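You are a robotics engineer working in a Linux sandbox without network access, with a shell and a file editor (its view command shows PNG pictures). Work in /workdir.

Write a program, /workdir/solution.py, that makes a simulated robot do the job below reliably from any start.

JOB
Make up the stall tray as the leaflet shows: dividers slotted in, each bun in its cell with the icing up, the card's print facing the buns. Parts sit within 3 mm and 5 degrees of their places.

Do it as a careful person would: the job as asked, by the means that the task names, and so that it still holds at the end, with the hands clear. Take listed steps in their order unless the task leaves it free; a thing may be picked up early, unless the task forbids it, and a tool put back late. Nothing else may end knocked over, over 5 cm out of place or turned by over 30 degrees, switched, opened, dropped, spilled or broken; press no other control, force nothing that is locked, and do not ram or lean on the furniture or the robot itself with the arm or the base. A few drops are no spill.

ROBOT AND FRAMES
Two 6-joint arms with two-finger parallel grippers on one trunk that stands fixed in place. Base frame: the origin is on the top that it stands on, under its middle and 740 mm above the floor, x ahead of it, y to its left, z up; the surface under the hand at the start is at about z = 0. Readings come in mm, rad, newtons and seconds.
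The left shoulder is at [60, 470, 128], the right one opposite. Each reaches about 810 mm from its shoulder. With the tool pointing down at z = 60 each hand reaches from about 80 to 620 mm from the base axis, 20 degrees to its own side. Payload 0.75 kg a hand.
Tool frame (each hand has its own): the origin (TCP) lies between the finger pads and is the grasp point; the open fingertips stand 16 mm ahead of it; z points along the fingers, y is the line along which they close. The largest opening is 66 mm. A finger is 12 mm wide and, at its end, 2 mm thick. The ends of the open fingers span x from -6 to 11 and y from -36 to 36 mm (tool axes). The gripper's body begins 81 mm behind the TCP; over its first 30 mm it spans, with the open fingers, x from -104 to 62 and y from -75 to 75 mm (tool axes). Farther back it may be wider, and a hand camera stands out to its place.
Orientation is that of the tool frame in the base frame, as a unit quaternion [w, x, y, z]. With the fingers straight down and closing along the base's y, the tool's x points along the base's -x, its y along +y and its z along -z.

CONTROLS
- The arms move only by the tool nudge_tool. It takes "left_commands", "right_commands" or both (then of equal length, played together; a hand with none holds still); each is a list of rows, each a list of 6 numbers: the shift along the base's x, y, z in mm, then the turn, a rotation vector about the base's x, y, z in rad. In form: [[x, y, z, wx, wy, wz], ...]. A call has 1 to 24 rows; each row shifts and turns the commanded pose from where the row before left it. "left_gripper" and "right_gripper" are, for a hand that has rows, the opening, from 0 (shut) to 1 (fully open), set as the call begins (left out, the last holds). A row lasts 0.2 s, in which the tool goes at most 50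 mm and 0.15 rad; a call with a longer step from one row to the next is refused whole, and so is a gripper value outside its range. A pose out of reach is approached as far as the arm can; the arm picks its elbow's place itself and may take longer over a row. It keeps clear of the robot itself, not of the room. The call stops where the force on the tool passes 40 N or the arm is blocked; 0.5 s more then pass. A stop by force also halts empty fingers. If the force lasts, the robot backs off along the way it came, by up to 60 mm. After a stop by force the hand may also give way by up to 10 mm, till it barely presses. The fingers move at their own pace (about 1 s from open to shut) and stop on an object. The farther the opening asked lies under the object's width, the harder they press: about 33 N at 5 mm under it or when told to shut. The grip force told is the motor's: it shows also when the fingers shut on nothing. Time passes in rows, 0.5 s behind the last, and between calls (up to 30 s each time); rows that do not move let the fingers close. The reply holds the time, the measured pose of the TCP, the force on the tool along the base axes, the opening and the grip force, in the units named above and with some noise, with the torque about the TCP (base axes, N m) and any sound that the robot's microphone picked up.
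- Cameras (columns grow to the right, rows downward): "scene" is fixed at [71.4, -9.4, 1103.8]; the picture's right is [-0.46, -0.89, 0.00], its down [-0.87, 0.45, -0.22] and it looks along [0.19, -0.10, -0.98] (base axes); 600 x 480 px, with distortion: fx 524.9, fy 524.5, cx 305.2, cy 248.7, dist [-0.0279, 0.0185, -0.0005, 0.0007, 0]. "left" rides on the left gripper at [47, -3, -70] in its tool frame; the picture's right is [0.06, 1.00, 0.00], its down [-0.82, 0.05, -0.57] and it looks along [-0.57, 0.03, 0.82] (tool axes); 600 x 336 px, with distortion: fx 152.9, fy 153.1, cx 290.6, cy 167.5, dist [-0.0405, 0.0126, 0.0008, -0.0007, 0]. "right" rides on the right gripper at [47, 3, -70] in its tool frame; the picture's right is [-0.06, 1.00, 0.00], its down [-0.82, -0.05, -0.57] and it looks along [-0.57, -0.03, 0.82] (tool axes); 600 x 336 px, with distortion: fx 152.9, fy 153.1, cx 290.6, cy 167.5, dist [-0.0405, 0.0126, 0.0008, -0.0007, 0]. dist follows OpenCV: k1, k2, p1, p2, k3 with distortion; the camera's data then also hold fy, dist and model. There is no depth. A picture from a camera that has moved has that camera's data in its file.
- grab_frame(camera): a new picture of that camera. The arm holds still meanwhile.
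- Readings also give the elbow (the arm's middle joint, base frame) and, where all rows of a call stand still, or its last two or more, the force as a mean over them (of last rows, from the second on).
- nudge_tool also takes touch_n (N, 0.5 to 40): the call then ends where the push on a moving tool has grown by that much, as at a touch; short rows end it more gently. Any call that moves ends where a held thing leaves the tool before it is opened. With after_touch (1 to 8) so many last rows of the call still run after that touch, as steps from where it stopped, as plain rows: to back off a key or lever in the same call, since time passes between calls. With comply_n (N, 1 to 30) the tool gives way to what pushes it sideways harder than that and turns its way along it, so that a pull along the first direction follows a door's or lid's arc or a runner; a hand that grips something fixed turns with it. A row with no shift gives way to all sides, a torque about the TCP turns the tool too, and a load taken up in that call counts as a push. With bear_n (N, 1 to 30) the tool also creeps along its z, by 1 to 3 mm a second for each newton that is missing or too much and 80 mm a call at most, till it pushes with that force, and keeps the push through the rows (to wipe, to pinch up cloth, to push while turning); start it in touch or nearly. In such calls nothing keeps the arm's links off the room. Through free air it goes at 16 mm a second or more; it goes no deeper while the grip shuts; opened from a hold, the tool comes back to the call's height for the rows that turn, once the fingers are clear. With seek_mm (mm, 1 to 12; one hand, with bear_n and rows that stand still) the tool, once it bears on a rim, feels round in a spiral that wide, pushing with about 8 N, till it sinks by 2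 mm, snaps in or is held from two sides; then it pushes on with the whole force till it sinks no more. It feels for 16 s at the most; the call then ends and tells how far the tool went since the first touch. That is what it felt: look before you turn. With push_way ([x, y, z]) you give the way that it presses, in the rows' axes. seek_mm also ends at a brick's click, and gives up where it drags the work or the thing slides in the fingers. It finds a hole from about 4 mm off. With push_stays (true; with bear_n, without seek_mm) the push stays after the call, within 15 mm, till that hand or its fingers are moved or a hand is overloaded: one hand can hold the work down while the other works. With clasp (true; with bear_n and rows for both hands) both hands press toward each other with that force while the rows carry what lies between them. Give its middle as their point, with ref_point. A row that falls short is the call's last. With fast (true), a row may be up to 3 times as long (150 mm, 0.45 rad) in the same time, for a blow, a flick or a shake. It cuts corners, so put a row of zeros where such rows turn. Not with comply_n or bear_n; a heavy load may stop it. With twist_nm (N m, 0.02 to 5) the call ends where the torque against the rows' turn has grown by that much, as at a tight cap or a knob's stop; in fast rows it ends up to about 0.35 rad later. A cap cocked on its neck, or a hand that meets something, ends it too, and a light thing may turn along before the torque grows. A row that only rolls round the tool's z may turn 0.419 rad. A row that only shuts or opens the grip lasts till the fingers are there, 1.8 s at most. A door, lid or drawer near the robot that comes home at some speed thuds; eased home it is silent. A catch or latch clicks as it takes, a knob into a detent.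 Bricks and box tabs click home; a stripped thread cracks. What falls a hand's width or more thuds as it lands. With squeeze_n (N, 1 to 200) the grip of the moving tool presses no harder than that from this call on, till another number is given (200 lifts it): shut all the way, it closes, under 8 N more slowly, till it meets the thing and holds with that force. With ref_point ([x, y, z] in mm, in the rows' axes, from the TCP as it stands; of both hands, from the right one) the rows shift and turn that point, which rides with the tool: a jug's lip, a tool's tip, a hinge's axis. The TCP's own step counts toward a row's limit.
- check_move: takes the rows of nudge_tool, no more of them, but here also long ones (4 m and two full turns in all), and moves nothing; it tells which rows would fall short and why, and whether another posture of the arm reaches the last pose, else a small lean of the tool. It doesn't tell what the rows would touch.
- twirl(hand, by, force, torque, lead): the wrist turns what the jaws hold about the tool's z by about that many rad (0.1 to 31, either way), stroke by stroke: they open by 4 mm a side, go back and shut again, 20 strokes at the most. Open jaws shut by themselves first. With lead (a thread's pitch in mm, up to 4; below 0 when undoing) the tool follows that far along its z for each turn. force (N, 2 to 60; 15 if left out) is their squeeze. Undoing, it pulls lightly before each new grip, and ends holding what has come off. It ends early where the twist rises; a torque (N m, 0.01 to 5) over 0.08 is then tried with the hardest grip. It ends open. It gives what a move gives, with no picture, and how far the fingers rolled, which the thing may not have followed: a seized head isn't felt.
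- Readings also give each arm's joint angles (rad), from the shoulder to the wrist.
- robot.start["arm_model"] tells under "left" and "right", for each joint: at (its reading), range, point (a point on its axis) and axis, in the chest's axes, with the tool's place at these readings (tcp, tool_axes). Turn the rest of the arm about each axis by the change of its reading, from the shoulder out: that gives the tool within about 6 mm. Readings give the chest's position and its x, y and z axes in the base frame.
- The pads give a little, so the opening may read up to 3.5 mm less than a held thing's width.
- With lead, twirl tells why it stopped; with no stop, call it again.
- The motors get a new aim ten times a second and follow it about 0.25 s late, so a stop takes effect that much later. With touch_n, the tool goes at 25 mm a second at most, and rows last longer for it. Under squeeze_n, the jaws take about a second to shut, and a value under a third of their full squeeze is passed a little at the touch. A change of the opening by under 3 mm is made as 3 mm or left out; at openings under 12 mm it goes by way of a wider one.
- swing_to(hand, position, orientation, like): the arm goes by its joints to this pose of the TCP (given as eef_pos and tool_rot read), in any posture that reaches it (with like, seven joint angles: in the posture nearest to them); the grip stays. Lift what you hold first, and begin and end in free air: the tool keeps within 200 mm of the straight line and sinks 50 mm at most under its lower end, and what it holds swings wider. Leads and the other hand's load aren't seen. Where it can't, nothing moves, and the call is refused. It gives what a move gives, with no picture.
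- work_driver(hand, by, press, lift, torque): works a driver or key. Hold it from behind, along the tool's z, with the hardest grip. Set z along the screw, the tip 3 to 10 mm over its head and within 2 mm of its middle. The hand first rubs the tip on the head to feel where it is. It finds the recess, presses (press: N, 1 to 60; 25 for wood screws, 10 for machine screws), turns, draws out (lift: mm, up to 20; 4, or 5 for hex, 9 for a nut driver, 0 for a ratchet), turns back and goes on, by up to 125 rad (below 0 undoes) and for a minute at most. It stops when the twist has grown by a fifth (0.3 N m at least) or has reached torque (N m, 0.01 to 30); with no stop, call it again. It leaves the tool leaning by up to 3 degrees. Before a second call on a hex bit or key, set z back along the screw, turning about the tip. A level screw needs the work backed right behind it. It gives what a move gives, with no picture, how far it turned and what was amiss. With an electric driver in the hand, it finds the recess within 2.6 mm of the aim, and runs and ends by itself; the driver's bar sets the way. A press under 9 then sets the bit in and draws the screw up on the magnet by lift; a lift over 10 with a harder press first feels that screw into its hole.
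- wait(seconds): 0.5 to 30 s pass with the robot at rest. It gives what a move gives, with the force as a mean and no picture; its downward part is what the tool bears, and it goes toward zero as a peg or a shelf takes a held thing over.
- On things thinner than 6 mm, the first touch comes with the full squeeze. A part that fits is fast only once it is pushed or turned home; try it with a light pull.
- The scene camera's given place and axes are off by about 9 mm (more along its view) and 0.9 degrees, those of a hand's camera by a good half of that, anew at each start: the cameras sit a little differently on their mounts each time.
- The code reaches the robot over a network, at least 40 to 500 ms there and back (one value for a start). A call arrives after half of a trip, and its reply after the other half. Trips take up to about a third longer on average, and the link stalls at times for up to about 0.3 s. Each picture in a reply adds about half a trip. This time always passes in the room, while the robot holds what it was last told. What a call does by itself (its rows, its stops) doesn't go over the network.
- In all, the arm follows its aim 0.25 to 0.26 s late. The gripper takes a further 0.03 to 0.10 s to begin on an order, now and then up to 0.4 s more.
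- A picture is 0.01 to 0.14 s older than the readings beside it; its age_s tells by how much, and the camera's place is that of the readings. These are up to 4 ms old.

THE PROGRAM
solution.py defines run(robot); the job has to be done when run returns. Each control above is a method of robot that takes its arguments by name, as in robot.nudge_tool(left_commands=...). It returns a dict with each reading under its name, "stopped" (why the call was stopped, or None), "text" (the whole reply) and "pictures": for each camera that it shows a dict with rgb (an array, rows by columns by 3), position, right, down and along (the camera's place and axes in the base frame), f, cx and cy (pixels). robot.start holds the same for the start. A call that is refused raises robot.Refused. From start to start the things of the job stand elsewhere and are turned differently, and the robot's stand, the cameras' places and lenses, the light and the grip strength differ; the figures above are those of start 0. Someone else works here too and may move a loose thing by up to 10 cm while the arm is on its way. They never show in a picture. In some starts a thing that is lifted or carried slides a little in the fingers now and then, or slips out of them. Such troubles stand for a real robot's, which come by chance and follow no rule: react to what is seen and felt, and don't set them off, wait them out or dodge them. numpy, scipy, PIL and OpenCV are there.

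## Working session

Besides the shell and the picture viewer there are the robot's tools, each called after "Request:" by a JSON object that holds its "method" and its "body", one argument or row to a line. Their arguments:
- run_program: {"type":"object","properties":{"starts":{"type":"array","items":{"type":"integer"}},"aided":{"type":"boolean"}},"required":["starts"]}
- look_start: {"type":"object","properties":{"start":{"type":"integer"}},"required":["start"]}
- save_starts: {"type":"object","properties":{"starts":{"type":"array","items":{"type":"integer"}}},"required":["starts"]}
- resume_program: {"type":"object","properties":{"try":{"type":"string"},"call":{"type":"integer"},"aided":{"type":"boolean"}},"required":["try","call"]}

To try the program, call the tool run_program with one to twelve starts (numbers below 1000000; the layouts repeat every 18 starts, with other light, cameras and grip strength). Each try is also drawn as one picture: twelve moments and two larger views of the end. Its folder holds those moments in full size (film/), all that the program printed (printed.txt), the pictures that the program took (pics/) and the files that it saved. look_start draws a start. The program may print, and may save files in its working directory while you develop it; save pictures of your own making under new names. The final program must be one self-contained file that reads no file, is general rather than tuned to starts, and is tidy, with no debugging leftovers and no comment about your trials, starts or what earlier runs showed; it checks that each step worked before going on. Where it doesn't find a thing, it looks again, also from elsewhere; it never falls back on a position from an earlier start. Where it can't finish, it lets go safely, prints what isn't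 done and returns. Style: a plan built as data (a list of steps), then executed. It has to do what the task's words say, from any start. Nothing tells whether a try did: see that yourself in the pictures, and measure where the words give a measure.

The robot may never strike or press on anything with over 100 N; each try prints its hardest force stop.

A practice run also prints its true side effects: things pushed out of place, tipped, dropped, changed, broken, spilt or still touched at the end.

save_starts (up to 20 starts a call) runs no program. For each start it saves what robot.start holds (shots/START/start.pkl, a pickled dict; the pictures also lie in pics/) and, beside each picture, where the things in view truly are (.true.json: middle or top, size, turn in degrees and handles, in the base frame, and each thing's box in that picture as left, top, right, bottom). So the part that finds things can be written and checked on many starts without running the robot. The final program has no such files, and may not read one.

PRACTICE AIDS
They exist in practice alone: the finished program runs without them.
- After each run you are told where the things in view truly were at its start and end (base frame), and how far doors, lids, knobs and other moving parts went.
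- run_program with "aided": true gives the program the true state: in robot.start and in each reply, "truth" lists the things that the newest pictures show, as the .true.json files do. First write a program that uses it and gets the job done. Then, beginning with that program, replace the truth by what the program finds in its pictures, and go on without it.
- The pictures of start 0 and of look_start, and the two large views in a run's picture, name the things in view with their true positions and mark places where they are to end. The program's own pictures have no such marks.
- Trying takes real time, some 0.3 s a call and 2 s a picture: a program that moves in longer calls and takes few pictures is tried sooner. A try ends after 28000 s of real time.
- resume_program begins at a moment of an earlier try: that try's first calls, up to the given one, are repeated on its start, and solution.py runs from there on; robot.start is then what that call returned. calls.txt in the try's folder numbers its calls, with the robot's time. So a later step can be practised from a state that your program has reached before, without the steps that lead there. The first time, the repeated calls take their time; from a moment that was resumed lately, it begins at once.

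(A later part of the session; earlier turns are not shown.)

```bash
cd /workdir && cat src/d_arm.py src/e_bench.py
```

```text
# ---------------------------------------------------------------- the arms
# Joints: waist, shoulder, elbow, forearm roll, wrist, tool roll.

UPPER_ARM, FOREARM, HAND = (59.4, 0.0, 300.0), 300.0, 200.0
LOWEST = np.array([-2.9, -1.7, 0.55, -1.5, 0.2, -2.97])
HIGHEST = np.array([2.9, 1.15, 2.95, 1.5, 2.12, 2.97])
FULL_OPENING = 66.0
TIP, PAD = np.array([[3.0, 0.0, 16.0], [3.0, 0.0, 9.0]])
MOUNTS = {"left": twist([47.2051, -2.9418, -70.0181, -0.49, -0.461, 1.4597]),
          "right": twist([47.208, 2.6684, -70.0647, -0.4685, -0.4974, 1.5745])}
HOUSING = np.vstack([box_points(box, 22) for box in ((-40, 62, -75, 75, -125, -81), (-106, -40, -28, 28, -160, -81),
                                                     (-38, 38, -42, 42, -230, -125))])


def finger_points(opening):
    """Points on both fingers, in the tool frame."""
    z = np.array([16, 11, 5, -3, -12, -22, -32, -44, -58, -70, -80])
    back, front = np.interp(z, (-58, 16), (-30, -3)), np.interp(z, (-50, -28, 16), (27, 17, 9))
    inner, outer = np.interp(z, (-55, 16), (7, 0)), np.interp(z, (-50, -28, 10, 16), (29, 21, 3.5, 2))
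    P = np.vstack([np.c_[x, y + opening / 2, z] for x in np.linspace(back, front, 4) for y in (inner, outer)])
    return np.vstack([P, P * [1, -1, 1]])


def tool_pose(p, heading, lean=0.0):
    """The tool at p, pointing down and by lean toward the heading, its camera looking that way."""
    return pose(p, rot(EZ * heading) @ rot(EY * (np.pi - lean)))


class Arm:
    """One arm, in terms of its readings. Its soft joints are led by their sag and friction."""

    def __init__(self, robot, side):
        self.robot, self.side, self.mount = robot, side, MOUNTS[side]
        self.shoulder = np.add(robot.start["arm_model"][side]["point"][1], robot.start["chest position"])
        self.trim, self.aim = np.zeros((2, 6)), None
        self.read(robot.start)

    def links(self, q):
        """Poses of the elbow, the wrist and the tool."""
        elbow = pose(self.shoulder, rot(EZ * q[0]) @ rot(EY * q[1])) @ pose(UPPER_ARM, rot(EY * q[2]) @ rot(EZ * q[3]))
        wrist = elbow @ pose(EZ * FOREARM, rot(EY * q[4]) @ rot(EZ * q[5]))
        return elbow, wrist, wrist @ pose(EZ * HAND)

    def forward(self, q):
        return self.links(q)[2]

    def inverse(self, T):
        x, y, z = T[:3, 3] - HAND * T[:3, 2] - self.shoulder
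        upper, crook = np.linalg.norm(UPPER_ARM), np.arctan2(UPPER_ARM[0], UPPER_ARM[2])
        bend = np.arccos(np.clip((x * x + y * y + z * z - upper ** 2 - FOREARM ** 2) / (2 * upper * FOREARM), -1, 1))
        tip = np.arctan2(np.hypot(x, y), z) - np.arctan2(FOREARM * np.sin(bend), upper + FOREARM * np.cos(bend))
        waist = np.arctan2(y, x)
        M = (rot(EZ * waist) @ rot(EY * (tip + bend))).T @ T[:3, :3]
        return np.array([waist, tip - crook, bend + crook, np.arctan2(M[1, 2], M[0, 2]),
                         np.arccos(np.clip(M[2, 2], -1, 1)), np.arctan2(M[2, 1], -M[2, 0])])

    def read(self, reply):
        self.q = self.inverse(pose(reply[self.side + "_eef_pos"], quat_to_rot(reply[self.side + "_tool_rot"])))
        self.opening, self.angles = reply[self.side + "_opening"], list(reply[self.side + "_joint angles"])

    def lead(self, q, way):
        """The joint aim that has the arm at q while its joints run the given ways (-1 to 1)."""
        sag = np.array([0, -16 * np.sin(q[1] + 0.2) - 10 * np.sin(q[1] + q[2]), -8, 0, 0, 0])
        friction = np.array([2, 11 + 0.38 * abs(sag[1]), 9, 4, 5, 2.5])
        return q + (sag + way * friction) / 1000 + self.trim[0] + way * self.trim[1]

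    def take_charge(self):
        """Sets the aim to where the arm stands, for when it is not known where the aim lies."""
        self.aim = self.forward(self.lead(self.q, 0))
        w = rotvec(self.aim[:3, :3])
        half = np.linalg.norm(w) / 2
        self.read(self.robot.swing_to(hand=self.side, position=self.aim[:3, 3].tolist(), like=self.angles,
                                      orientation=[np.cos(half), *(unit(w) * np.sin(half))]))

    def send(self, aims, **options):
        """Runs the commanded pose through the aims."""
        rows = []
        for aim in aims:
            step = gap(aim, self.aim)
            parts = int(max(np.linalg.norm(step[:3]) / 48, np.linalg.norm(step[3:]) / 0.145)) + 1
            rows, self.aim = rows + [(step / parts).tolist()] * parts, aim
        for chunk in np.array_split(rows, (len(rows) + 23) // 24):
            reply = self.robot.nudge_tool(**{self.side + "_commands": chunk.tolist()}, **options)
            self.read(reply)
            reason = reply["stopped"] or next((key for key in reply if "out of reach" in key), None)
            if reason:
                self.take_charge()
                raise Trouble(f"the {self.side} arm was stopped: {reason}")

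    def follow(self, path, rest=True, **options):
        """Leads the joints along a path, a row for each point; at rest the lead is taken off so that they stay."""
        aims, way = [], np.zeros(6)
        for q, step in zip(path, np.diff(np.vstack([self.q, path]), axis=0)):
            way = np.clip(way + step / 0.0006, -1, 1)
            aims.append(self.forward(self.lead(q, way)))
        self.send(aims + ([aims[-1]] * 2 + [self.forward(self.lead(path[-1], 0))] if rest else []), **options)
        return way

    def reach(self, path, **options):
        """Follows a path through free air and learns from where the joints end."""
        way = self.follow(path, **options)
        short = np.clip(path[-1] - self.q, -0.008, 0.008) * (np.abs(way) == 1)
        self.trim = np.clip(self.trim + 0.3 * np.array([short, short * way]), -0.008, 0.008)

    def set_opening(self, opening, **options):
        self.send([self.aim], **{self.side + "_gripper": float(np.clip(opening / FULL_OPENING, 0, 1))}, **options)


class Belief:
    """A Kalman filter over the errors of both arms and the scene camera and the places of tray and stand.

    An arm has six joint offsets, two joints' give under its weight, and the shift and turn of its hand."""

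    SLOTS = {"left": np.r_[0:14], "right": np.r_[14:28], "scene": np.r_[28:34], "tray": np.r_[34:37],
             "stand": np.r_[37:40]}
    SCATTER = {"hand": spread(0.5, 0.5, 0.5, *[0.15 * DEG] * 3), "scene": spread(6, 6, 25, 0.03, 0.03, 0.6 * DEG)}

    def __init__(self, arms):
        arm = [*np.array([1.2, 1.5, 1.5, 2.5, 2, 2, 0.4, 0.4]) * DEG, 1, 1, 1, *[0.4 * DEG] * 3]
        self.arms, self.x = arms, np.zeros(40)
        self.P = spread(*arm, *arm, 6, 6, 9, *[0.6 * DEG] * 3, *[1.0] * 6)

    @staticmethod
    def _offsets(e, q):
        return e[:6] + [0, e[6] * np.sin(q[1] + 0.2), e[7] * np.sin(q[1] + q[2]), 0, 0, 0]

    def tool(self, arm, q=None, x=None):
        """Where the tool truly is at the readings q."""
        q, e = arm.q if q is None else q, (self.x if x is None else x)[self.SLOTS[arm.side]]
        return arm.forward(q + self._offsets(e, q)) @ twist(e[8:])

    def joints(self, arm, T):
        """The readings at which the tool truly is at T."""
        e = self.x[self.SLOTS[arm.side]]
        q = arm.inverse(T @ inv(twist(e[8:])))
        return q - self._offsets(e, q - e[:6])

    def eye(self, view, x=None):
        if view.camera == "scene":
            return view.told @ twist((self.x if x is None else x)[self.SLOTS["scene"]])
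        arm = self.arms[view.camera]
        return self.tool(arm, arm.inverse(view.told @ inv(MOUNTS[arm.side])), x) @ arm.mount

    def place(self, name, x=None):
        px, py, yaw = (self.x if x is None else x)[self.SLOTS[name]]
        return flat(px, py, 0, yaw)

    def put(self, name, T):
        i = self.SLOTS[name]
        self.x[i], self.P[i], self.P[:, i] = (T[0, 3], T[1, 3], yaw_of(T)), 0, 0
        self.loosen(name, 25, 4 * DEG)

    def loosen(self, name, shift, turn):
        i = self.SLOTS[name]
        self.P[np.ix_(i, i)] += spread(shift, shift, turn)

    def _linear(self, view, name, x, around):
        """How the thing's pose in the camera differs from around, and how that changes with the state."""
        def miss(x):
            return untwist(inv(self.eye(view, x) @ around) @ self.place(name, x))
        base, J = miss(x), np.zeros((6, len(x)))
        for i in np.r_[self.SLOTS[view.camera], self.SLOTS[name]]:
            J[:, i] = (miss(x + 1e-5 * np.eye(len(x))[i]) - base) / 1e-5
        return base, J

    def scatter(self, view):
        return self.SCATTER["scene" if view.camera == "scene" else "hand"]

    def expect(self, view, name):
        """The pose in which the camera should see the thing, and its covariance."""
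        guess = inv(self.eye(view)) @ self.place(name)
        J = self._linear(view, name, self.x, guess)[1]
        return guess, J @ self.P @ J.T + self.scatter(view)

    def learn(self, view, name, fit):
        """Takes in a fit. Gives the thing's pose as this picture has it, which holds best close to this posture."""
        noise = np.linalg.inv(fit.info + 1e-6 * np.eye(6)) + self.scatter(view)
        guess, doubt = self.expect(view, name)
        miss = untwist(inv(guess) @ fit.T)
        if miss @ np.linalg.solve(doubt + noise, miss) > 25:
            self.loosen(name, 25, 4 * DEG)
        x = self.x
        for _ in range(4):
            miss, J = self._linear(view, name, x, fit.T)
            gain = np.linalg.solve(J @ self.P @ J.T + noise, J @ self.P).T
            x = self.x + gain @ (J @ (x - self.x) - miss)
        keep = np.eye(len(x)) - gain @ J
        self.x, self.P = x, keep @ self.P @ keep.T + gain @ noise @ gain.T
        guess = inv(self.eye(view)) @ self.place(name)
        pull = fit.info @ untwist(inv(guess) @ fit.T)
        return self.place(name) @ twist(np.linalg.solve(fit.info + np.linalg.inv(self.scatter(view)), pull))


def paced(arm, corners, speed):
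    """Joint rows along straight joint moves between the corners, eased in and out; speed in mm a row."""
    fine = np.vstack([corners[:1], *(np.linspace(a, b, 7)[1:] for a, b in zip(corners[:-1], corners[1:]))])
    poses = [arm.forward(q) for q in fine]
    steps = np.array([gap(b, a) for a, b in zip(poses[:-1], poses[1:])])
    rows = np.r_[0, np.cumsum(np.maximum(np.linalg.norm(steps[:, :3], axis=1),
                                         300 * np.linalg.norm(steps[:, 3:], axis=1)) / speed + 1e-6)]
    pace = np.r_[0.4, 0.8, np.ones(max(int(np.ceil(rows[-1] - 2.3)), 0)), 0.7, 0.3, 0.1]
    when = np.cumsum(pace) / pace.sum() * rows[-1]
    return np.array([np.interp(when, rows, joint) for joint in fine.T]).T


# ---------------------------------------------------------------- what stands where

POLE = Solid([(-50, 50, -50, 50, 0, 90), (-100, 25, -25, 25, 0, 600)], [], [TABLE_COLOUR] * 6)
PLINTH = Solid([(-200, 105, -105, 105, 0, 22), (-70, 70, -70, 70, 0, 170)], [], [TABLE_COLOUR] * 6)
BOARD = Solid([(-4, 170, -214, 214, -12, 302)], [], [TABLE_COLOUR] * 6)
CLUTTER_HEIGHT, SWING = 100.0, 35 * DEG
BUN_DOUBT = spread(8, 8, 3, 0.001, 0.001, 0.001)
PUSHED = spread(9, 9, 2, 0.01, 0.01, 0.03)
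BALL = np.array([[x, y, z] for x in (-1, 0, 1) for y in (-1, 0, 1) for z in (-1, 0, 1)], float)


class Part:
    """A loose thing: what it is on (table, stand, tray or a hand) and its pose there.

    A thing that is "lost" keeps the pose at which it was last known, if there is one. home is what it was last
    taken from, with its pose there; gripped_at is its pose as the fingers shut, and slid how it has moved since."""

    def __init__(self, name, shape, on, at):
        self.name, self.shape, self.on, self.at = name, shape, on, at
        self.home, self.gripped_at, self.slid = (on, at), None, np.zeros(3)
        self.hull = shape.skin[::37] if isinstance(shape, Dome) else box_points(shape.bounds.T, 12)


class Bench:
    """The robot's picture of the work table, kept up from its cameras."""

    def __init__(self, robot):
        self.robot, self.arms = robot, {side: Arm(robot, side) for side in MOUNTS}
        self.belief, self.found, self.leaflets = Belief(self.arms), set(), []
        self.parts = [Part("long divider", LONG, "stand", flat(0, 60, 6)),
                      Part("card", CARD, "stand", flat(90, -19.5, 6))]
        self.parts += [Part("short divider", SHORT, "stand", flat(-70, y, 6)) for y in (20, -20, -60)]
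        self.parts += [Part(name, shape, "lost", None) for name, shape in BUNS.items() for _ in range(2)]
        self.charted, self.to_clutter = np.zeros(TopView.XY.shape[:2], bool), None

    def frame(self, name):
        if name in self.arms:
            return self.belief.tool(self.arms[name])
        return np.eye(4) if name in ("table", "lost") else self.belief.place(name)

    def where(self, part):
        return self.frame(part.on) @ part.at

    def on(self, name):
        return [part for part in self.parts if part.on == name]

    def lose(self, part):
        part.on, part.at = "lost", self.where(part)

    def load(self, arm):
        """Sets of points on what the hand holds, and on a plate also as it would hang after a swing in the fingers."""
        sets = [apply(part.at, part.hull) for part in self.on(arm.side)]
        for P in [P for P, part in zip(sets, self.on(arm.side)) if isinstance(part.shape, Solid)]:
            sets.append(PAD + (P - PAD) @ rot(EY * np.sign(P[:, 0].mean() - PAD[0]) * SWING))
        return sets

    def bodies(self, but=()):
        """The kit as placed shapes, but for the given parts and all that is on the given carriers."""
        fixtures = [(shape, self.frame(name)) for name, shape in (("tray", TRAY), ("stand", STAND))
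                    if name in self.found and name not in but]
        carriers = [name for name in ("table", *self.found, *self.arms) if name not in but]
        return fixtures + [(part.shape, self.where(part)) for part in self.parts
                           if part.on in carriers and part not in but]

    def ground(self, P, but):
        """The height of the table or the kit under each of the points."""
        above = P.mean(0) * [1, 1, 0] + 1e5 * EZ
        return np.maximum(1e5 * (1 - cast_rays(self.bodies([*but, *self.arms]), above, P * [1, 1, 0] - above)[0]), 0)

    def limbs(self, arm):
        """Sets of points whose hulls cover the arm."""
        elbow, wrist, _ = arm.links(arm.q)
        joints, tool = [arm.shoulder * [1, 1, 0], arm.shoulder, elbow[:3, 3], wrist[:3, 3]], self.frame(arm.side)
        return ([np.vstack([a + 55 * unit(BALL), b + 55 * unit(BALL)]) for a, b in zip(joints[:-1], joints[1:])]
                + [apply(tool, HOUSING), apply(tool, finger_points(arm.opening))])

    def look(self, camera):
        view = View(camera, self.robot.grab_frame(camera=camera)["pictures"][camera])
        if camera in self.arms:
            self.arms[camera].q = self.arms[camera].inverse(view.told @ inv(MOUNTS[camera]))
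        self.mask(view)
        return view

    def mask(self, view):
        view.free[:] = 1
        back = inv(self.belief.eye(view))
        for arm in self.arms.values():
            if arm.side == view.camera:
                for hull in Fingers(arm.opening).hulls:
                    view.hide(apply(inv(arm.mount), hull), 2)
            else:
                for limb in self.limbs(arm):
                    view.hide(apply(back, limb), 3)

    def find_fingers(self, view):
        """Learns how the camera sits on its hand from the fingers in its picture; tells whether they were found."""
        arm, told = self.arms[view.camera], inv(MOUNTS[view.camera])
        view.free[:], carry = 1, adjoint(inv(told))
        doubt, fingers = carry @ spread(3, 3, 6, *[0.35 * DEG] * 3) @ carry.T, Fingers(arm.opening)
        fit = max((Fit(view, fingers, told, doubt, (), WIDE, pose(shift) @ told) for shift in
                   itertools.product((-6, -2, 2, 6), (-5, 0, 5), (-12, -6, 0, 6, 12))), key=lambda fit: fit.score)
        if fit.score > 0.56:
            arm.mount = inv(fit.T)
        self.mask(view)
        return fit.score > 0.56

    def fixture(self, name):
        plates, buns = ([(part.shape, part.at) for part in self.on(name) if isinstance(part.shape, kind)]
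                        for kind in (Solid, Dome))
        return Group([(TRAY if name == "tray" else STAND, np.eye(4)), *plates], buns)

    def others(self, view, but):
        back = inv(self.belief.eye(view))
        return [(shape, back @ T) for shape, T in self.bodies(but)]

    def sight(self, view, name):
        """The pose of the tray or stand as the picture has it, or None where it is not seen near its place."""
        shape, others = self.fixture(name), self.others(view, [name])
        guess, doubt = self.belief.expect(view, name)
        fit = best_fit(view, shape, guess, doubt, others, good=1.0 if view.camera == "scene" else 0.72)
        if fit.score < 0.5:
            fit = max(fit, best_fit(view, shape, guess, doubt + PUSHED, others), key=lambda fit: fit.score)
        enough = np.interp(self.belief.eye(view)[2, 3], (130, 200), (0.35, 0.5))
        return self.belief.learn(view, name, fit) if fit.score > enough and fit.count > 120 else None

    def sight_both(self, view):
        """Learns from tray and stand, as far as they show, how the arm is off in this posture."""
        for name in ("tray", "stand"):
            self.sight(view, name)

    def see(self, view, name):
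        T = self.sight(view, name)
        if T is None:
            raise Trouble(f"the {name} is not where it was")
        return T

    def search(self, view, name):
        """Looks for the tray or stand all over the picture; tells whether it was found."""
        eye, fits = self.belief.eye(view), []
        for spot in TopView(view, eye, 18).fixtures():
            rivals = {(other, turn): Fit(view, self.fixture(other), inv(eye) @ spot @ flat(0, 0, 0, turn) @ flat(0, y),
                                         spread(12, 12, 8, 0.04, 0.04, 0.06))
                      for other, y in (("tray", -8), ("stand", 0)) for turn in (0, np.pi)}
            best, second = sorted(rivals, key=lambda key: -rivals[key].score)[:2]
            if best[0] == name and rivals[best].score > max(0.55, rivals[second].score + 0.04):
                fits.append(rivals[best])
        fits = [fit for fit in fits if fit.count > 120]
        if fits:
            self.belief.put(name, eye @ max(fits, key=lambda fit: fit.score).T)
            self.found.add(name)
        return bool(fits) and self.sight(view, name) is not None

    def find_leaflets(self, view):
        eye = self.belief.eye(view)
        for foot in TopView(view, eye, 0).leaflets():
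            guess = inv(eye) @ foot @ LEAFLET_LEAN
            fit = best_fit(view, LEAFLET, guess, spread(10, 25, 5, 0.005, 0.01, 0.03), self.others(view, []))
            T = eye @ fit.T
            new = all(np.linalg.norm(gap(old, T)[:3]) > 250 for old in self.leaflets)
            if new and fit.score > 0.75 and fit.count > 60 and abs(yaw_of(T)) < 25 * DEG:
                self.leaflets.append(T)

    def find_print(self, view):
        """Turns the card on the stand round, in thought, if its print proves to be on the other face."""
        for card in (part for part in self.on("stand") if part.shape is CARD and "stand" in self.found):
            T = inv(self.belief.eye(view)) @ self.where(card)
            P, facing = apply(T, [[x, 0, z] for x in range(-20, 21, 5) for z in range(30, 61, 5)]), inv(T)[:3, 3]
            if view.shows(P).all() and abs(unit(facing)[1]) > 0.25:
                _, green, blue = view.colours(view.project(P)[None])[0].T + 4
                if (np.median(green / blue) > 1.6) != (facing[1] < 0):
                    card.at = card.at @ flat(0, 0, 0, np.pi)

    def find_buns(self, view):
        """Brings the places of the loose buns up to date from all that the picture shows of them."""
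        eye = self.belief.eye(view)
        top, boards = TopView(view, eye, 28), [(LEAFLET, inv(eye) @ T) for T in self.leaflets]
        for name, shape in BUNS.items():
            loose = [part for part in self.parts if part.name == name and part.on in ("table", "lost")]
            known = [self.where(part)[:2, 3] for part in self.parts
                     if isinstance(part.shape, Dome) and part not in loose and part.on != "lost"]
            others, pairs = self.others(view, loose) + boards, []
            for spot in top.buns(shape) if loose else ():
                fit = Fit(view, shape, inv(eye) @ raised(spot, shape.HALF_HEIGHT), BUN_DOUBT, others, NEAR)
                ray = eye[:3, :3] @ fit.T[:3, 3]
                T = pose(eye[:3, 3] + ray * (shape.HALF_HEIGHT - eye[2, 3]) / ray[2])
                alone = all(np.linalg.norm(T[:2, 3] - xy) > 35 for xy in known)
                if fit.score > 0.52 and fit.count > 25 and alone and self.ground(T[None, :3, 3], loose)[0] == 0:
                    pairs += [(140 - fit.score if part.on == "lost" else np.linalg.norm(gap(T, part.at)[:2]), part, T)
                              for part in loose]
            while pairs and min(map(first, pairs)) < 140:
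                _, part, T = min(pairs, key=first)
                part.on, part.at = "table", T
                pairs = [pair for pair in pairs if pair[1] is not part and pair[2] is not T]

    def chart(self, view):
        """Notes where the table is bare or bears the kit; on all the rest something may stand."""
        self.charted |= TopView(view, self.belief.eye(view), 0).bare()
        ground = np.dstack([TopView.XY, np.zeros(self.charted.shape)])
        for shape, T in self.bodies(self.arms):
            self.charted |= box_distance(apply(inv(T), ground), *shape.bounds) < 40
        clutter = ndimage.binary_opening(~self.charted, np.ones((5, 5)))
        self.to_clutter = ndimage.distance_transform_edt(~clutter) * TopView.STEP

    def leeway(self, P):
        """Distance of points from where unknown things may stand."""
        cells = (P[:, :2] - TopView.XY[0, 0]).T / TopView.STEP
        aside = 0 if self.to_clutter is None else ndimage.map_coordinates(self.to_clutter, cells, order=0)
        above = P[:, 2] - CLUTTER_HEIGHT
        return np.where(aside == 0, above, np.hypot(aside, np.maximum(above, 0)))

    def clearance(self, P, but=(), floor=True):
        """Distance of points from the table and all that stands on it."""
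        fixed = [(POLE, np.eye(4))] + [(PLINTH, flat(*arm.shoulder[:2])) for arm in self.arms.values()]
        room = P[:, 2].copy() if floor else np.full(len(P), np.inf)
        for shape, T in self.bodies(but) + fixed + [(BOARD, T) for T in self.leaflets]:
            Q = apply(inv(T), P)
            rough = box_distance(Q, *shape.bounds)
            near = rough < 15
            rough[near] = shape.distance(Q[near])
            room = np.minimum(room, rough)
        return room

    def flesh(self, arm, q, opening, load):
        """Points on the forearm, the hand and its load, and how far the arm reaches out around each."""
        hand = np.vstack([HOUSING, finger_points(opening), *load])
        forearm = np.linspace(*[T[:3, 3] for T in arm.links(q)[:2]], 8)
        girth = np.r_[np.full(8, 45), np.full(len(HOUSING), 8), np.zeros(len(hand) - len(HOUSING))]
        return np.vstack([forearm, apply(self.belief.tool(arm, q), hand)]), girth

    def room(self, arm, postures, opening, load=(), but=(), wary=False):
        """How much room the arm and its load (sets of points in the tool frame) have in each of the postures.

        Wary, it also counts on unknown things, and on a bun anywhere on the table."""
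        points, girths = zip(*(self.flesh(arm, q, opening, load) for q in postures))
        P = np.vstack(points)
        room = self.clearance(P, [*but, *self.arms])
        if wary:
            room = np.min([room, self.leeway(P), P[:, 2] - 2 * Dome.HALF_HEIGHT + 8], axis=0)
        return (room.reshape(len(postures), -1) - girths[0]).min(1)

    def apart(self, arm, postures, opening, other, other_q, other_opening, load=()):
        """How much room the arm has in each of the postures beside the other arm."""
        P, girth = self.flesh(other, other_q, other_opening, self.load(other) if other_q is other.q else ())
        tree, room = spatial.cKDTree(P), []
        for q in postures:
            Q, own = self.flesh(arm, q, opening, load)
            distance, nearest = tree.query(Q, distance_upper_bound=130)
            room.append((np.minimum(distance, 130) - own - np.r_[girth, 0][nearest]).min())
        return np.array(room)
```

```bash
cd /workdir && cat src/f_motion.py src/h_buns.py
```

```text
# ---------------------------------------------------------------- getting about

BRISK, STEADY, GENTLE = 40.0, 14.0, 5.0
MARGIN, HEADROOM = 20.0, 60.0
# Spots that a hand looks at in search of things: x, and y toward the hand's own side.
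LOOKOUTS = ((340, 170), (260, 0), (400, 330), (380, -50), (300, 520), (120, 240), (560, 330), (480, 520))


def within(q, spare=0.0):
    return bool(np.all((q > LOWEST + spare) & (q < HIGHEST - spare)))


class Mover(Bench):
    """Moves the hands about the bench, in true poses. With variety, it also chooses ways that are not the best."""

    def __init__(self, robot):
        super().__init__(robot)
        self.variety, self.dice = 0.0, np.random.default_rng(0)

    def other(self, arm):
        return next(other for other in self.arms.values() if other is not arm)

    def strain(self, arm, T, opening, but=(), above=45.0):
        """How awkward it is to bring the tool down to T: infinite where it is out of reach or there is no room."""
        postures = [self.belief.joints(arm, raised(T, height)) for height in (0, above)]
        if not all(within(q, 0.04) for q in postures):
            return np.inf
        room, q = self.room(arm, postures, opening, (), but).min(), postures[1]
        if room < 0:
            return np.inf
        awkward = 4 * max(0.9 - q[2], 0) + 4 * max(q[2] - 2.6, 0) + abs(q[3]) + 0.05 * abs(q[5])
        return max(6 - room, 0) / 4 + awkward + self.variety * self.dice.random()

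    def route(self, arm, goal, opening, margin):
        """The corners of a way with a margin all along, out of a web of postures above and nearer the shoulder."""
        start, load, other = arm.q, self.load(arm), self.other(arm)

        def room(postures):
            return np.minimum(self.room(arm, postures, opening, load, wary=True),
                              self.apart(arm, postures, opening, other, other.q, other.opening, load))

        def distance(a, b):
            return np.linalg.norm((a - b) * [400, 400, 400, 150, 200, 150], axis=-1)

        def clear(postures):
            need = np.min([slack + 0.2 * distance(postures, q) for q, slack in zip((start, goal), ends)], 0)
            return room(postures) > np.minimum(need, margin) - 2

        def passable(a, b):
            return clear(np.linspace(a, b, int(distance(a, b) / 25) + 3)[1:-1]).all()

        ends, nodes = room([start, goal]), []
        if passable(start, goal):
            return np.array([start, goal])
        for swing, roll in np.ndindex(3, 3):
            T = arm.forward(start + (goal - start) * np.r_[[swing] * 5, roll] / 2)
            outward = unit((T[:3, 3] - arm.shoulder) * [1, 1, 0])
            nodes += [arm.inverse(moved(T, lift * EZ - pull * outward))
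                      for lift in (0, 25, 55, 100, 180) for pull in (0, 70, 160)]
        nodes = np.array([q for q in nodes if within(q)] + [start])
        nodes = np.vstack([start, goal, nodes[clear(nodes)]])
        cost, passed = distance(nodes[:, None], nodes[None]) + 30, set()
        cost[0, 1] = cost[1, 0] = 0
        for _ in range(250):
            before = csgraph.dijkstra(cost, indices=1, return_predecessors=True)[1]
            if before[0] < 0:
                break
            way = [0]
            while way[-1] != 1:
                way.append(before[way[-1]])
            for a, b in zip(way[:-1], way[1:]):
                if (a, b) not in passed and not passable(nodes[a], nodes[b]):
                    cost[a, b] = cost[b, a] = 0
                    break
                passed.add((a, b))
            else:
                return nodes[way]
        if margin < 4:
            raise Trouble(f"the {arm.side} arm finds no free way")
        return self.route(arm, goal, opening, margin / 2)

    def travel(self, arm, T, opening=None):
        """Takes the tool to T round all that is known to stand about; an empty hand goes to the opening meanwhile."""
        goal = self.belief.joints(arm, T)
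        if not within(goal):
            raise Trouble(f"the {arm.side} arm does not reach there")
        options = {} if opening is None else {arm.side + "_gripper": opening / FULL_OPENING}
        arm.reach(paced(arm, self.route(arm, goal, max(arm.opening, opening or 0), MARGIN), BRISK), **options)

    def line(self, arm, T, speed):
        """Joint rows that take the tool straight to T."""
        here = self.frame(arm.side)
        step = gap(T, here)
        shares = np.linspace(0, 1, int(np.linalg.norm(step[:3]) / 20) + 2)[1:]
        corners = np.array([arm.q, *(self.belief.joints(arm, moved(here, share * step)) for share in shares)])
        if not within(corners[-1], -0.06):
            raise Trouble(f"the {arm.side} arm does not reach there")
        return paced(arm, corners, speed)

    def glide(self, arm, T, speed=STEADY):
        arm.reach(self.line(arm, T, speed))

    def settle(self, arm, T, point, slack):
        """Glides to T again and again till a point of the tool is within the slack, sideways and in height."""
        for _ in range(6):
            off = apply(self.frame(arm.side), point) - apply(T, point)
            if np.hypot(*off[:2]) < slack[0] and abs(off[2]) < slack[1]:
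                break
            self.glide(arm, T, GENTLE)

    def rise(self, arm, height, speed=STEADY):
        self.glide(arm, raised(self.frame(arm.side), height), speed)

    def aloft(self, arm, T):
        """The tool pose T, raised till hand and load pass over the buns, or as far as the arm reaches."""
        lowest = apply(T, np.vstack([finger_points(arm.opening), *self.load(arm)]))[:, 2].min()
        poses = (raised(T, height) for height in np.arange(HEADROOM - lowest, 0, -10))
        return next((high for high in poses if within(self.belief.joints(arm, high), 0.03)), T)

    def carry(self, arm, T):
        """Takes the load straight up and then across, to high above the tool pose T."""
        self.glide(arm, self.aloft(arm, self.frame(arm.side)))
        self.travel(arm, self.aloft(arm, T))

    def aside(self, arm):
        """The pose in which an arm waits at its own side: folded and high, or level and low with a load."""
        spot, load = arm.shoulder * [1, 1, 0] + 190 * EX, self.load(arm)
        for height in range(90, 290, 20) if load else ():
            T = tool_pose(spot + (70, 0, height), 0)
            if self.room(arm, [self.belief.joints(arm, T)], arm.opening, load, wary=True)[0] > MARGIN:
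                return T
        return tool_pose(spot + 290 * EZ, 0)

    def parked(self, arm):
        return np.linalg.norm(gap(self.frame(arm.side), self.aside(arm))[:3]) < 60

    def park(self, arm):
        if not self.parked(arm):
            self.travel(arm, self.aside(arm))

    def withdraw(self):
        """From wherever the arms are: up, in toward the shoulders and round to the sides."""
        for arm in self.arms.values():
            arm.take_charge()
            here, parked = arm.forward(arm.q), arm.inverse(self.aside(arm))
            up = arm.inverse(raised(here, np.clip(290 - here[2, 3], 0, 70)))
            corners = [arm.q, up if within(up, -0.15) else arm.q, np.r_[arm.q[0], parked[1:5], arm.q[5]], parked]
            arm.reach(paced(arm, np.array(corners), BRISK))

    def overlook(self, arm, x, y, height=230.0):
        """A picture from an empty hand that stands high and back from a spot on the table and looks at it."""
        way = np.array([x, y, 0]) - arm.shoulder * [1, 1, 0]
        span = np.linalg.norm(way)
        for reach in np.arange(np.clip(span - 110, 190, 480), 180, -40):
            lean = np.clip(np.arctan2(span - reach + 50, height + 70) - 15 * DEG, -10 * DEG, 35 * DEG)
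            T = tool_pose(arm.shoulder * [1, 1, 0] + reach * unit(way) + height * EZ, np.arctan2(way[1], way[0]), lean)
            q = self.belief.joints(arm, T)
            if within(q) and self.room(arm, [q], FULL_OPENING)[0] > MARGIN:
                self.travel(arm, T, FULL_OPENING)
                break
        return self.look(arm.side)

    def find_fixtures(self, view):
        """Sights the tray and the stand, searching for each that is not at its place; gives those that were seen."""
        return {name for name in ("tray", "stand")
                if name in self.found and self.sight(view, name) is not None or self.search(view, name)}

    def get_bearings(self):
        """Finds the tray, the stand and the leaflets, and learns how cameras and arms are off."""
        self.withdraw()
        views = [self.look("scene")]
        self.find_fixtures(views[0])
        self.find_leaflets(views[0])
        for arm in self.arms.values():
            side, fingers_found = np.sign(arm.shoulder[1]), False
            for x, y in LOOKOUTS[:4]:
                view = self.overlook(arm, x, side * y)
                fingers_found = fingers_found or self.find_fingers(view)
                if fingers_found:
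                    views.append(view)
                    if ("stand" if side > 0 else "tray") in self.find_fixtures(view):
                        break
            if not fingers_found:
                raise Trouble(f"the {arm.side} camera does not show its fingers")
            self.park(arm)
        if len(self.found) < 2:
            raise Trouble("the tray or the stand was not found")
        self.leaflets.clear()
        for view in views:
            self.find_leaflets(view)
        for view in views:
            self.find_print(view)
            self.find_buns(view)
            self.chart(view)


# ---------------------------------------------------------------- buns

BUN_SQUEEZE, BUN_OPENING = 4.0, 64.0
BUN_HOLD = np.array([3.0, 0.0, 7.0])
BUN_GRIPS = [(2 * abs(lean), tool_pose((0, 0, 0), 0, lean) @ pose(-BUN_HOLD))
             for lean in np.array([0, 10, 20, 30, 40, -10, -20]) * DEG]
HOVER = 58.0


class BunHandler(PlateSetter):
    """Takes the buns from the table to their cells."""

    def best_turn(self, arm, G, spot, part):
        """The least strain of a grip on a bun whose middle is at the spot, and the bun's turn that goes with it."""
        turns = [flat(*spot, yaw_of(self.frame("tray")) + turn) for turn in np.arange(0, 360, 15) * DEG]
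        return min(((self.strain(arm, T @ G, BUN_OPENING - 2, [part], HOVER), T) for T in turns), key=first)

    def best_carry(self, arm, part, start, goal):
        """The cost, the hand, the grip and the bun's poses at both ends, to carry it between two spots."""
        best = (np.inf, arm, None, None, None)
        for cost, G in BUN_GRIPS:
            if cost + 1 < best[0]:
                setting, there = self.best_turn(arm, G, goal, part)
                taking, here = self.best_turn(arm, G, start, part) if setting < np.inf else (0, None)
                best = min(best, (cost + taking + setting, arm, G, here, there), key=first)
        return best

    def free_spots(self, part, near):
        """Spots on the bare table with room for the bun, those first that lie best for all the points near."""
        spots = np.array(list(itertools.product(range(110, 480, 15), range(-400, 401, 15), [Dome.HALF_HEIGHT])))
        room = np.minimum(self.clearance(spots, [part, *self.arms], floor=False), self.leeway(spots))
        far = np.linalg.norm(spots[:, None] - near, axis=-1).max(1)
        order, chosen = np.argsort(far - 3 * np.minimum(room, 70)), []
        for spot in spots[order[room[order] > 42]]:
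            if len(chosen) < 8 and all(np.linalg.norm(spot - other) > 50 for other in chosen):
                chosen.append(spot)
        return chosen

    def grip_spot(self, part):
        """Where the fingers go round a bun: at its middle, or at the middle of the cell that it lies in."""
        middle = self.where(part)[:3, 3]
        cells = apply(self.frame("tray"), [cell(column, row)[:3, 3] for column in range(4) for row in (BACK, FRONT)])
        return next((spot for spot in cells if part.on == "tray" and np.linalg.norm(spot - middle) < 9), middle)

    def plan_bun(self, part, goal):
        """The next carry: to the cell, or else to a spot from which the other hand gets it there. Tells which."""
        start = self.grip_spot(part)
        options = [(*self.best_carry(arm, part, start, goal), True) for arm in self.arms.values()]
        for spot in self.free_spots(part, [arm.shoulder for arm in self.arms.values()]):
            if min(map(first, options)) < 7:
                break
            for arm in self.arms.values():
                cost, *carry = self.best_carry(arm, part, start, spot)
                if cost < np.inf:
                    options.append((cost + 2 + self.best_carry(self.other(arm), part, spot, goal)[0], *carry, False))
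        cost, *plan = min(options, key=first)
        if cost == np.inf:
            raise Trouble(f"no grip takes the {part.name} to its cell")
        return plan

    def spot_bun(self, view, part, near, doubt):
        """The pose of a bun that is close to the pose near, or None where the picture does not show it there.

        Buns differ in size, so the outline tells the distance only roughly."""
        eye, doubt = self.belief.eye(view), spread(*doubt)
        shape = part.shape.squeezed(self.arms[part.on].opening) if part.on in self.arms else part.shape
        others = self.others(view, [part]) if part.on == "table" else None
        fit = best_fit(view, shape, inv(eye) @ near, spread(2, 2, 1, 0.001, 0.001, 0.001), others, good=0.55)
        if fit.score < (0.3 if others else 0.4) or fit.count < 25 or not shape.iced(view, fit.T):
            return None
        miss, ray = untwist(inv(near) @ eye @ fit.T)[:3], inv(fit.T)[:3, 3]
        return near @ pose(doubt @ np.linalg.solve(doubt + 0.1 * np.eye(3) + np.outer(ray, ray) * 0.02 ** 2, miss))

    def track_bun(self, view, part):
        """Brings the pose of a bun in the fingers up to date; it may have slid down between them."""
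        before = self.where(part)
        T = self.spot_bun(view, part, before, (1.5, 0.5, 1))
        if T is None or np.linalg.norm(gap(T, before)[:3]) > 2.5:
            T = self.spot_bun(view, part, raised(before, -8 * (T is None)), (3, 0.5, 6))
        if T is None or not shut_on(self.arms[part.on], part.shape, inv(part.at)):
            raise Trouble(f"the {part.name} is not seen in the fingers")
        part.at = inv(self.frame(part.on)) @ T

    def find_bun(self, view, part, turn):
        """Brings the place of a bun on the table or in the tray up to date, and gives its pose with that turn."""
        carrier = self.see(view, "tray") if part.on == "tray" else np.eye(4)
        near, perched = pose(apply(carrier, part.at[:3, 3]), turn), part.at[2, 3] > FLOOR + Dome.HALF_HEIGHT + 2
        T = self.spot_bun(view, part, near, (4, 4, 4 if perched else 0.3 if part.on == "tray" else 1))
        if T is None:
            self.lose(part)
            raise Trouble(f"the {part.name} is not where it was")
        part.at = inv(carrier) @ T
        return T

    def find_dropped_bun(self, view, part):
        """Looks for a lost bun on the tray and the stand, near where it was last known: in a cell, or perched."""
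        base, options = part.shape.skin[part.shape.skin[:, 2] < -17], []
        for height in (25, 35, 45):
            for spot in TopView(view, self.belief.eye(view), height + 9).buns(part.shape):
                under = self.ground(apply(spot, base), [part])
                rests = abs(Dome.HALF_HEIGHT + (under.max() + under.mean()) / 2 - height) < 5.5
                if rests and np.linalg.norm(gap(spot, part.at)[:2]) < 120:
                    T = self.spot_bun(view, part, raised(spot, height), (4, 4, 4))
                    options += [] if T is None else [(abs(T[2, 3] - height), raised(T, height - T[2, 3]))]
        if options:
            T = min(options, key=first)[1]
            part.on = "tray" if TRAY.distance(apply(inv(self.frame("tray")), [T[:3, 3]]))[0] < 30 else "table"
            part.at = inv(self.frame(part.on)) @ T

    def take_bun(self, arm, part, G, aim):
        self.park(self.other(arm))
        self.travel(arm, raised(aim @ G, HOVER), FULL_OPENING if part.on == "table" else BUN_OPENING)
        for height in (32, 0):
            view, before = self.look(arm.side), aim
            if height:
                self.find_buns(view)
            T = self.find_bun(view, part, aim[:3, :3])
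            aim = moved(T, self.grip_spot(part) - self.where(part)[:3, 3])
            room = self.room(arm, [self.belief.joints(arm, aim @ G)], BUN_OPENING - 4, (), [part])[0]
            if np.linalg.norm(gap(aim, before)[:2]) > 25 or room < -3:
                raise Trouble(f"the {part.name} or its neighbour has been moved")
            self.glide(arm, raised(aim @ G, height), STEADY if height else GENTLE)
        arm.set_opening(0, squeeze_n=BUN_SQUEEZE)
        if not shut_on(arm, part.shape, G):
            arm.set_opening(BUN_OPENING)
            raise Trouble(f"the fingers did not shut on the {part.name}")
        at = inv(self.frame(arm.side)) @ T
        part.on, part.at = arm.side, moved(at, -EY * at[1, 3])
        self.rise(arm, 45)
        self.track_bun(self.look(arm.side), part)

    def release_bun(self, arm, part, carrier, at):
        arm.set_opening(BUN_OPENING)
        part.on, part.at = carrier, at
        self.rise(arm, 38, GENTLE)

    def set_down(self, arm, part, T):
        """Sets the bun on the table at T; where it does not show in the fingers, it is let go a little higher."""
        self.travel(arm, raised(T, 45) @ inv(part.at))
        try:
            self.track_bun(self.look(arm.side), part)
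        except Trouble:
            part.at = inv(self.frame(arm.side)) @ raised(self.where(part), -8)
        self.glide(arm, T @ inv(part.at), GENTLE)
        self.release_bun(arm, part, "table", T)

    def put_aside(self, arm, part):
        """Sets the bun that the hand holds on a free spot of the table."""
        options = [self.best_turn(arm, inv(part.at), spot, part)
                   for spot in self.free_spots(part, [self.where(part)[:3, 3], arm.shoulder])]
        strain, T = min(options, key=first, default=(np.inf, None))
        if strain == np.inf:
            raise Trouble(f"there is no room on the table for the {part.name}")
        self.set_down(arm, part, T)

    def set_in_cell(self, arm, part, place):
        """Lowers the bun into the middle of its cell by sight and lets go."""
        self.travel(arm, raised(self.frame("tray") @ place, HOVER) @ inv(part.at))
        for height, slack in ((12, (3, 4)), (1.5, (0.8, 1.5)), (1.5, (0.8, 1.5))):
            view = self.look(arm.side)
            self.track_bun(view, part)
            self.settle(arm, raised(self.see(view, "tray") @ place, height) @ inv(part.at), part.at[:3, 3], slack)
        self.release_bun(arm, part, "tray", place)
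        self.find_bun(self.look(arm.side), part, self.where(part)[:3, :3])

    def fill(self, part, place):
        """The whole step for a bun. It is set in anew while it is off the middle of its cell."""
        if part.on in self.arms:
            self.put_aside(self.arms[part.on], part)
        for slack in (1.5, 1.6, 1.8, 2.0, 2.3, 2.6):
            arm, G, here, there, direct = self.plan_bun(part, (self.frame("tray") @ place)[:3, 3])
            turn = rot(EZ * (yaw_of(there) - yaw_of(self.frame("tray"))))
            self.take_bun(arm, part, G, here)
            if not direct:
                self.set_down(arm, part, there)
                continue
            self.set_in_cell(arm, part, pose(place[:3, 3], turn))
            if np.linalg.norm(gap(part.at, place)[:2]) < slack:
                return
        raise Trouble(f"the {part.name} does not get to the middle of its cell")
```

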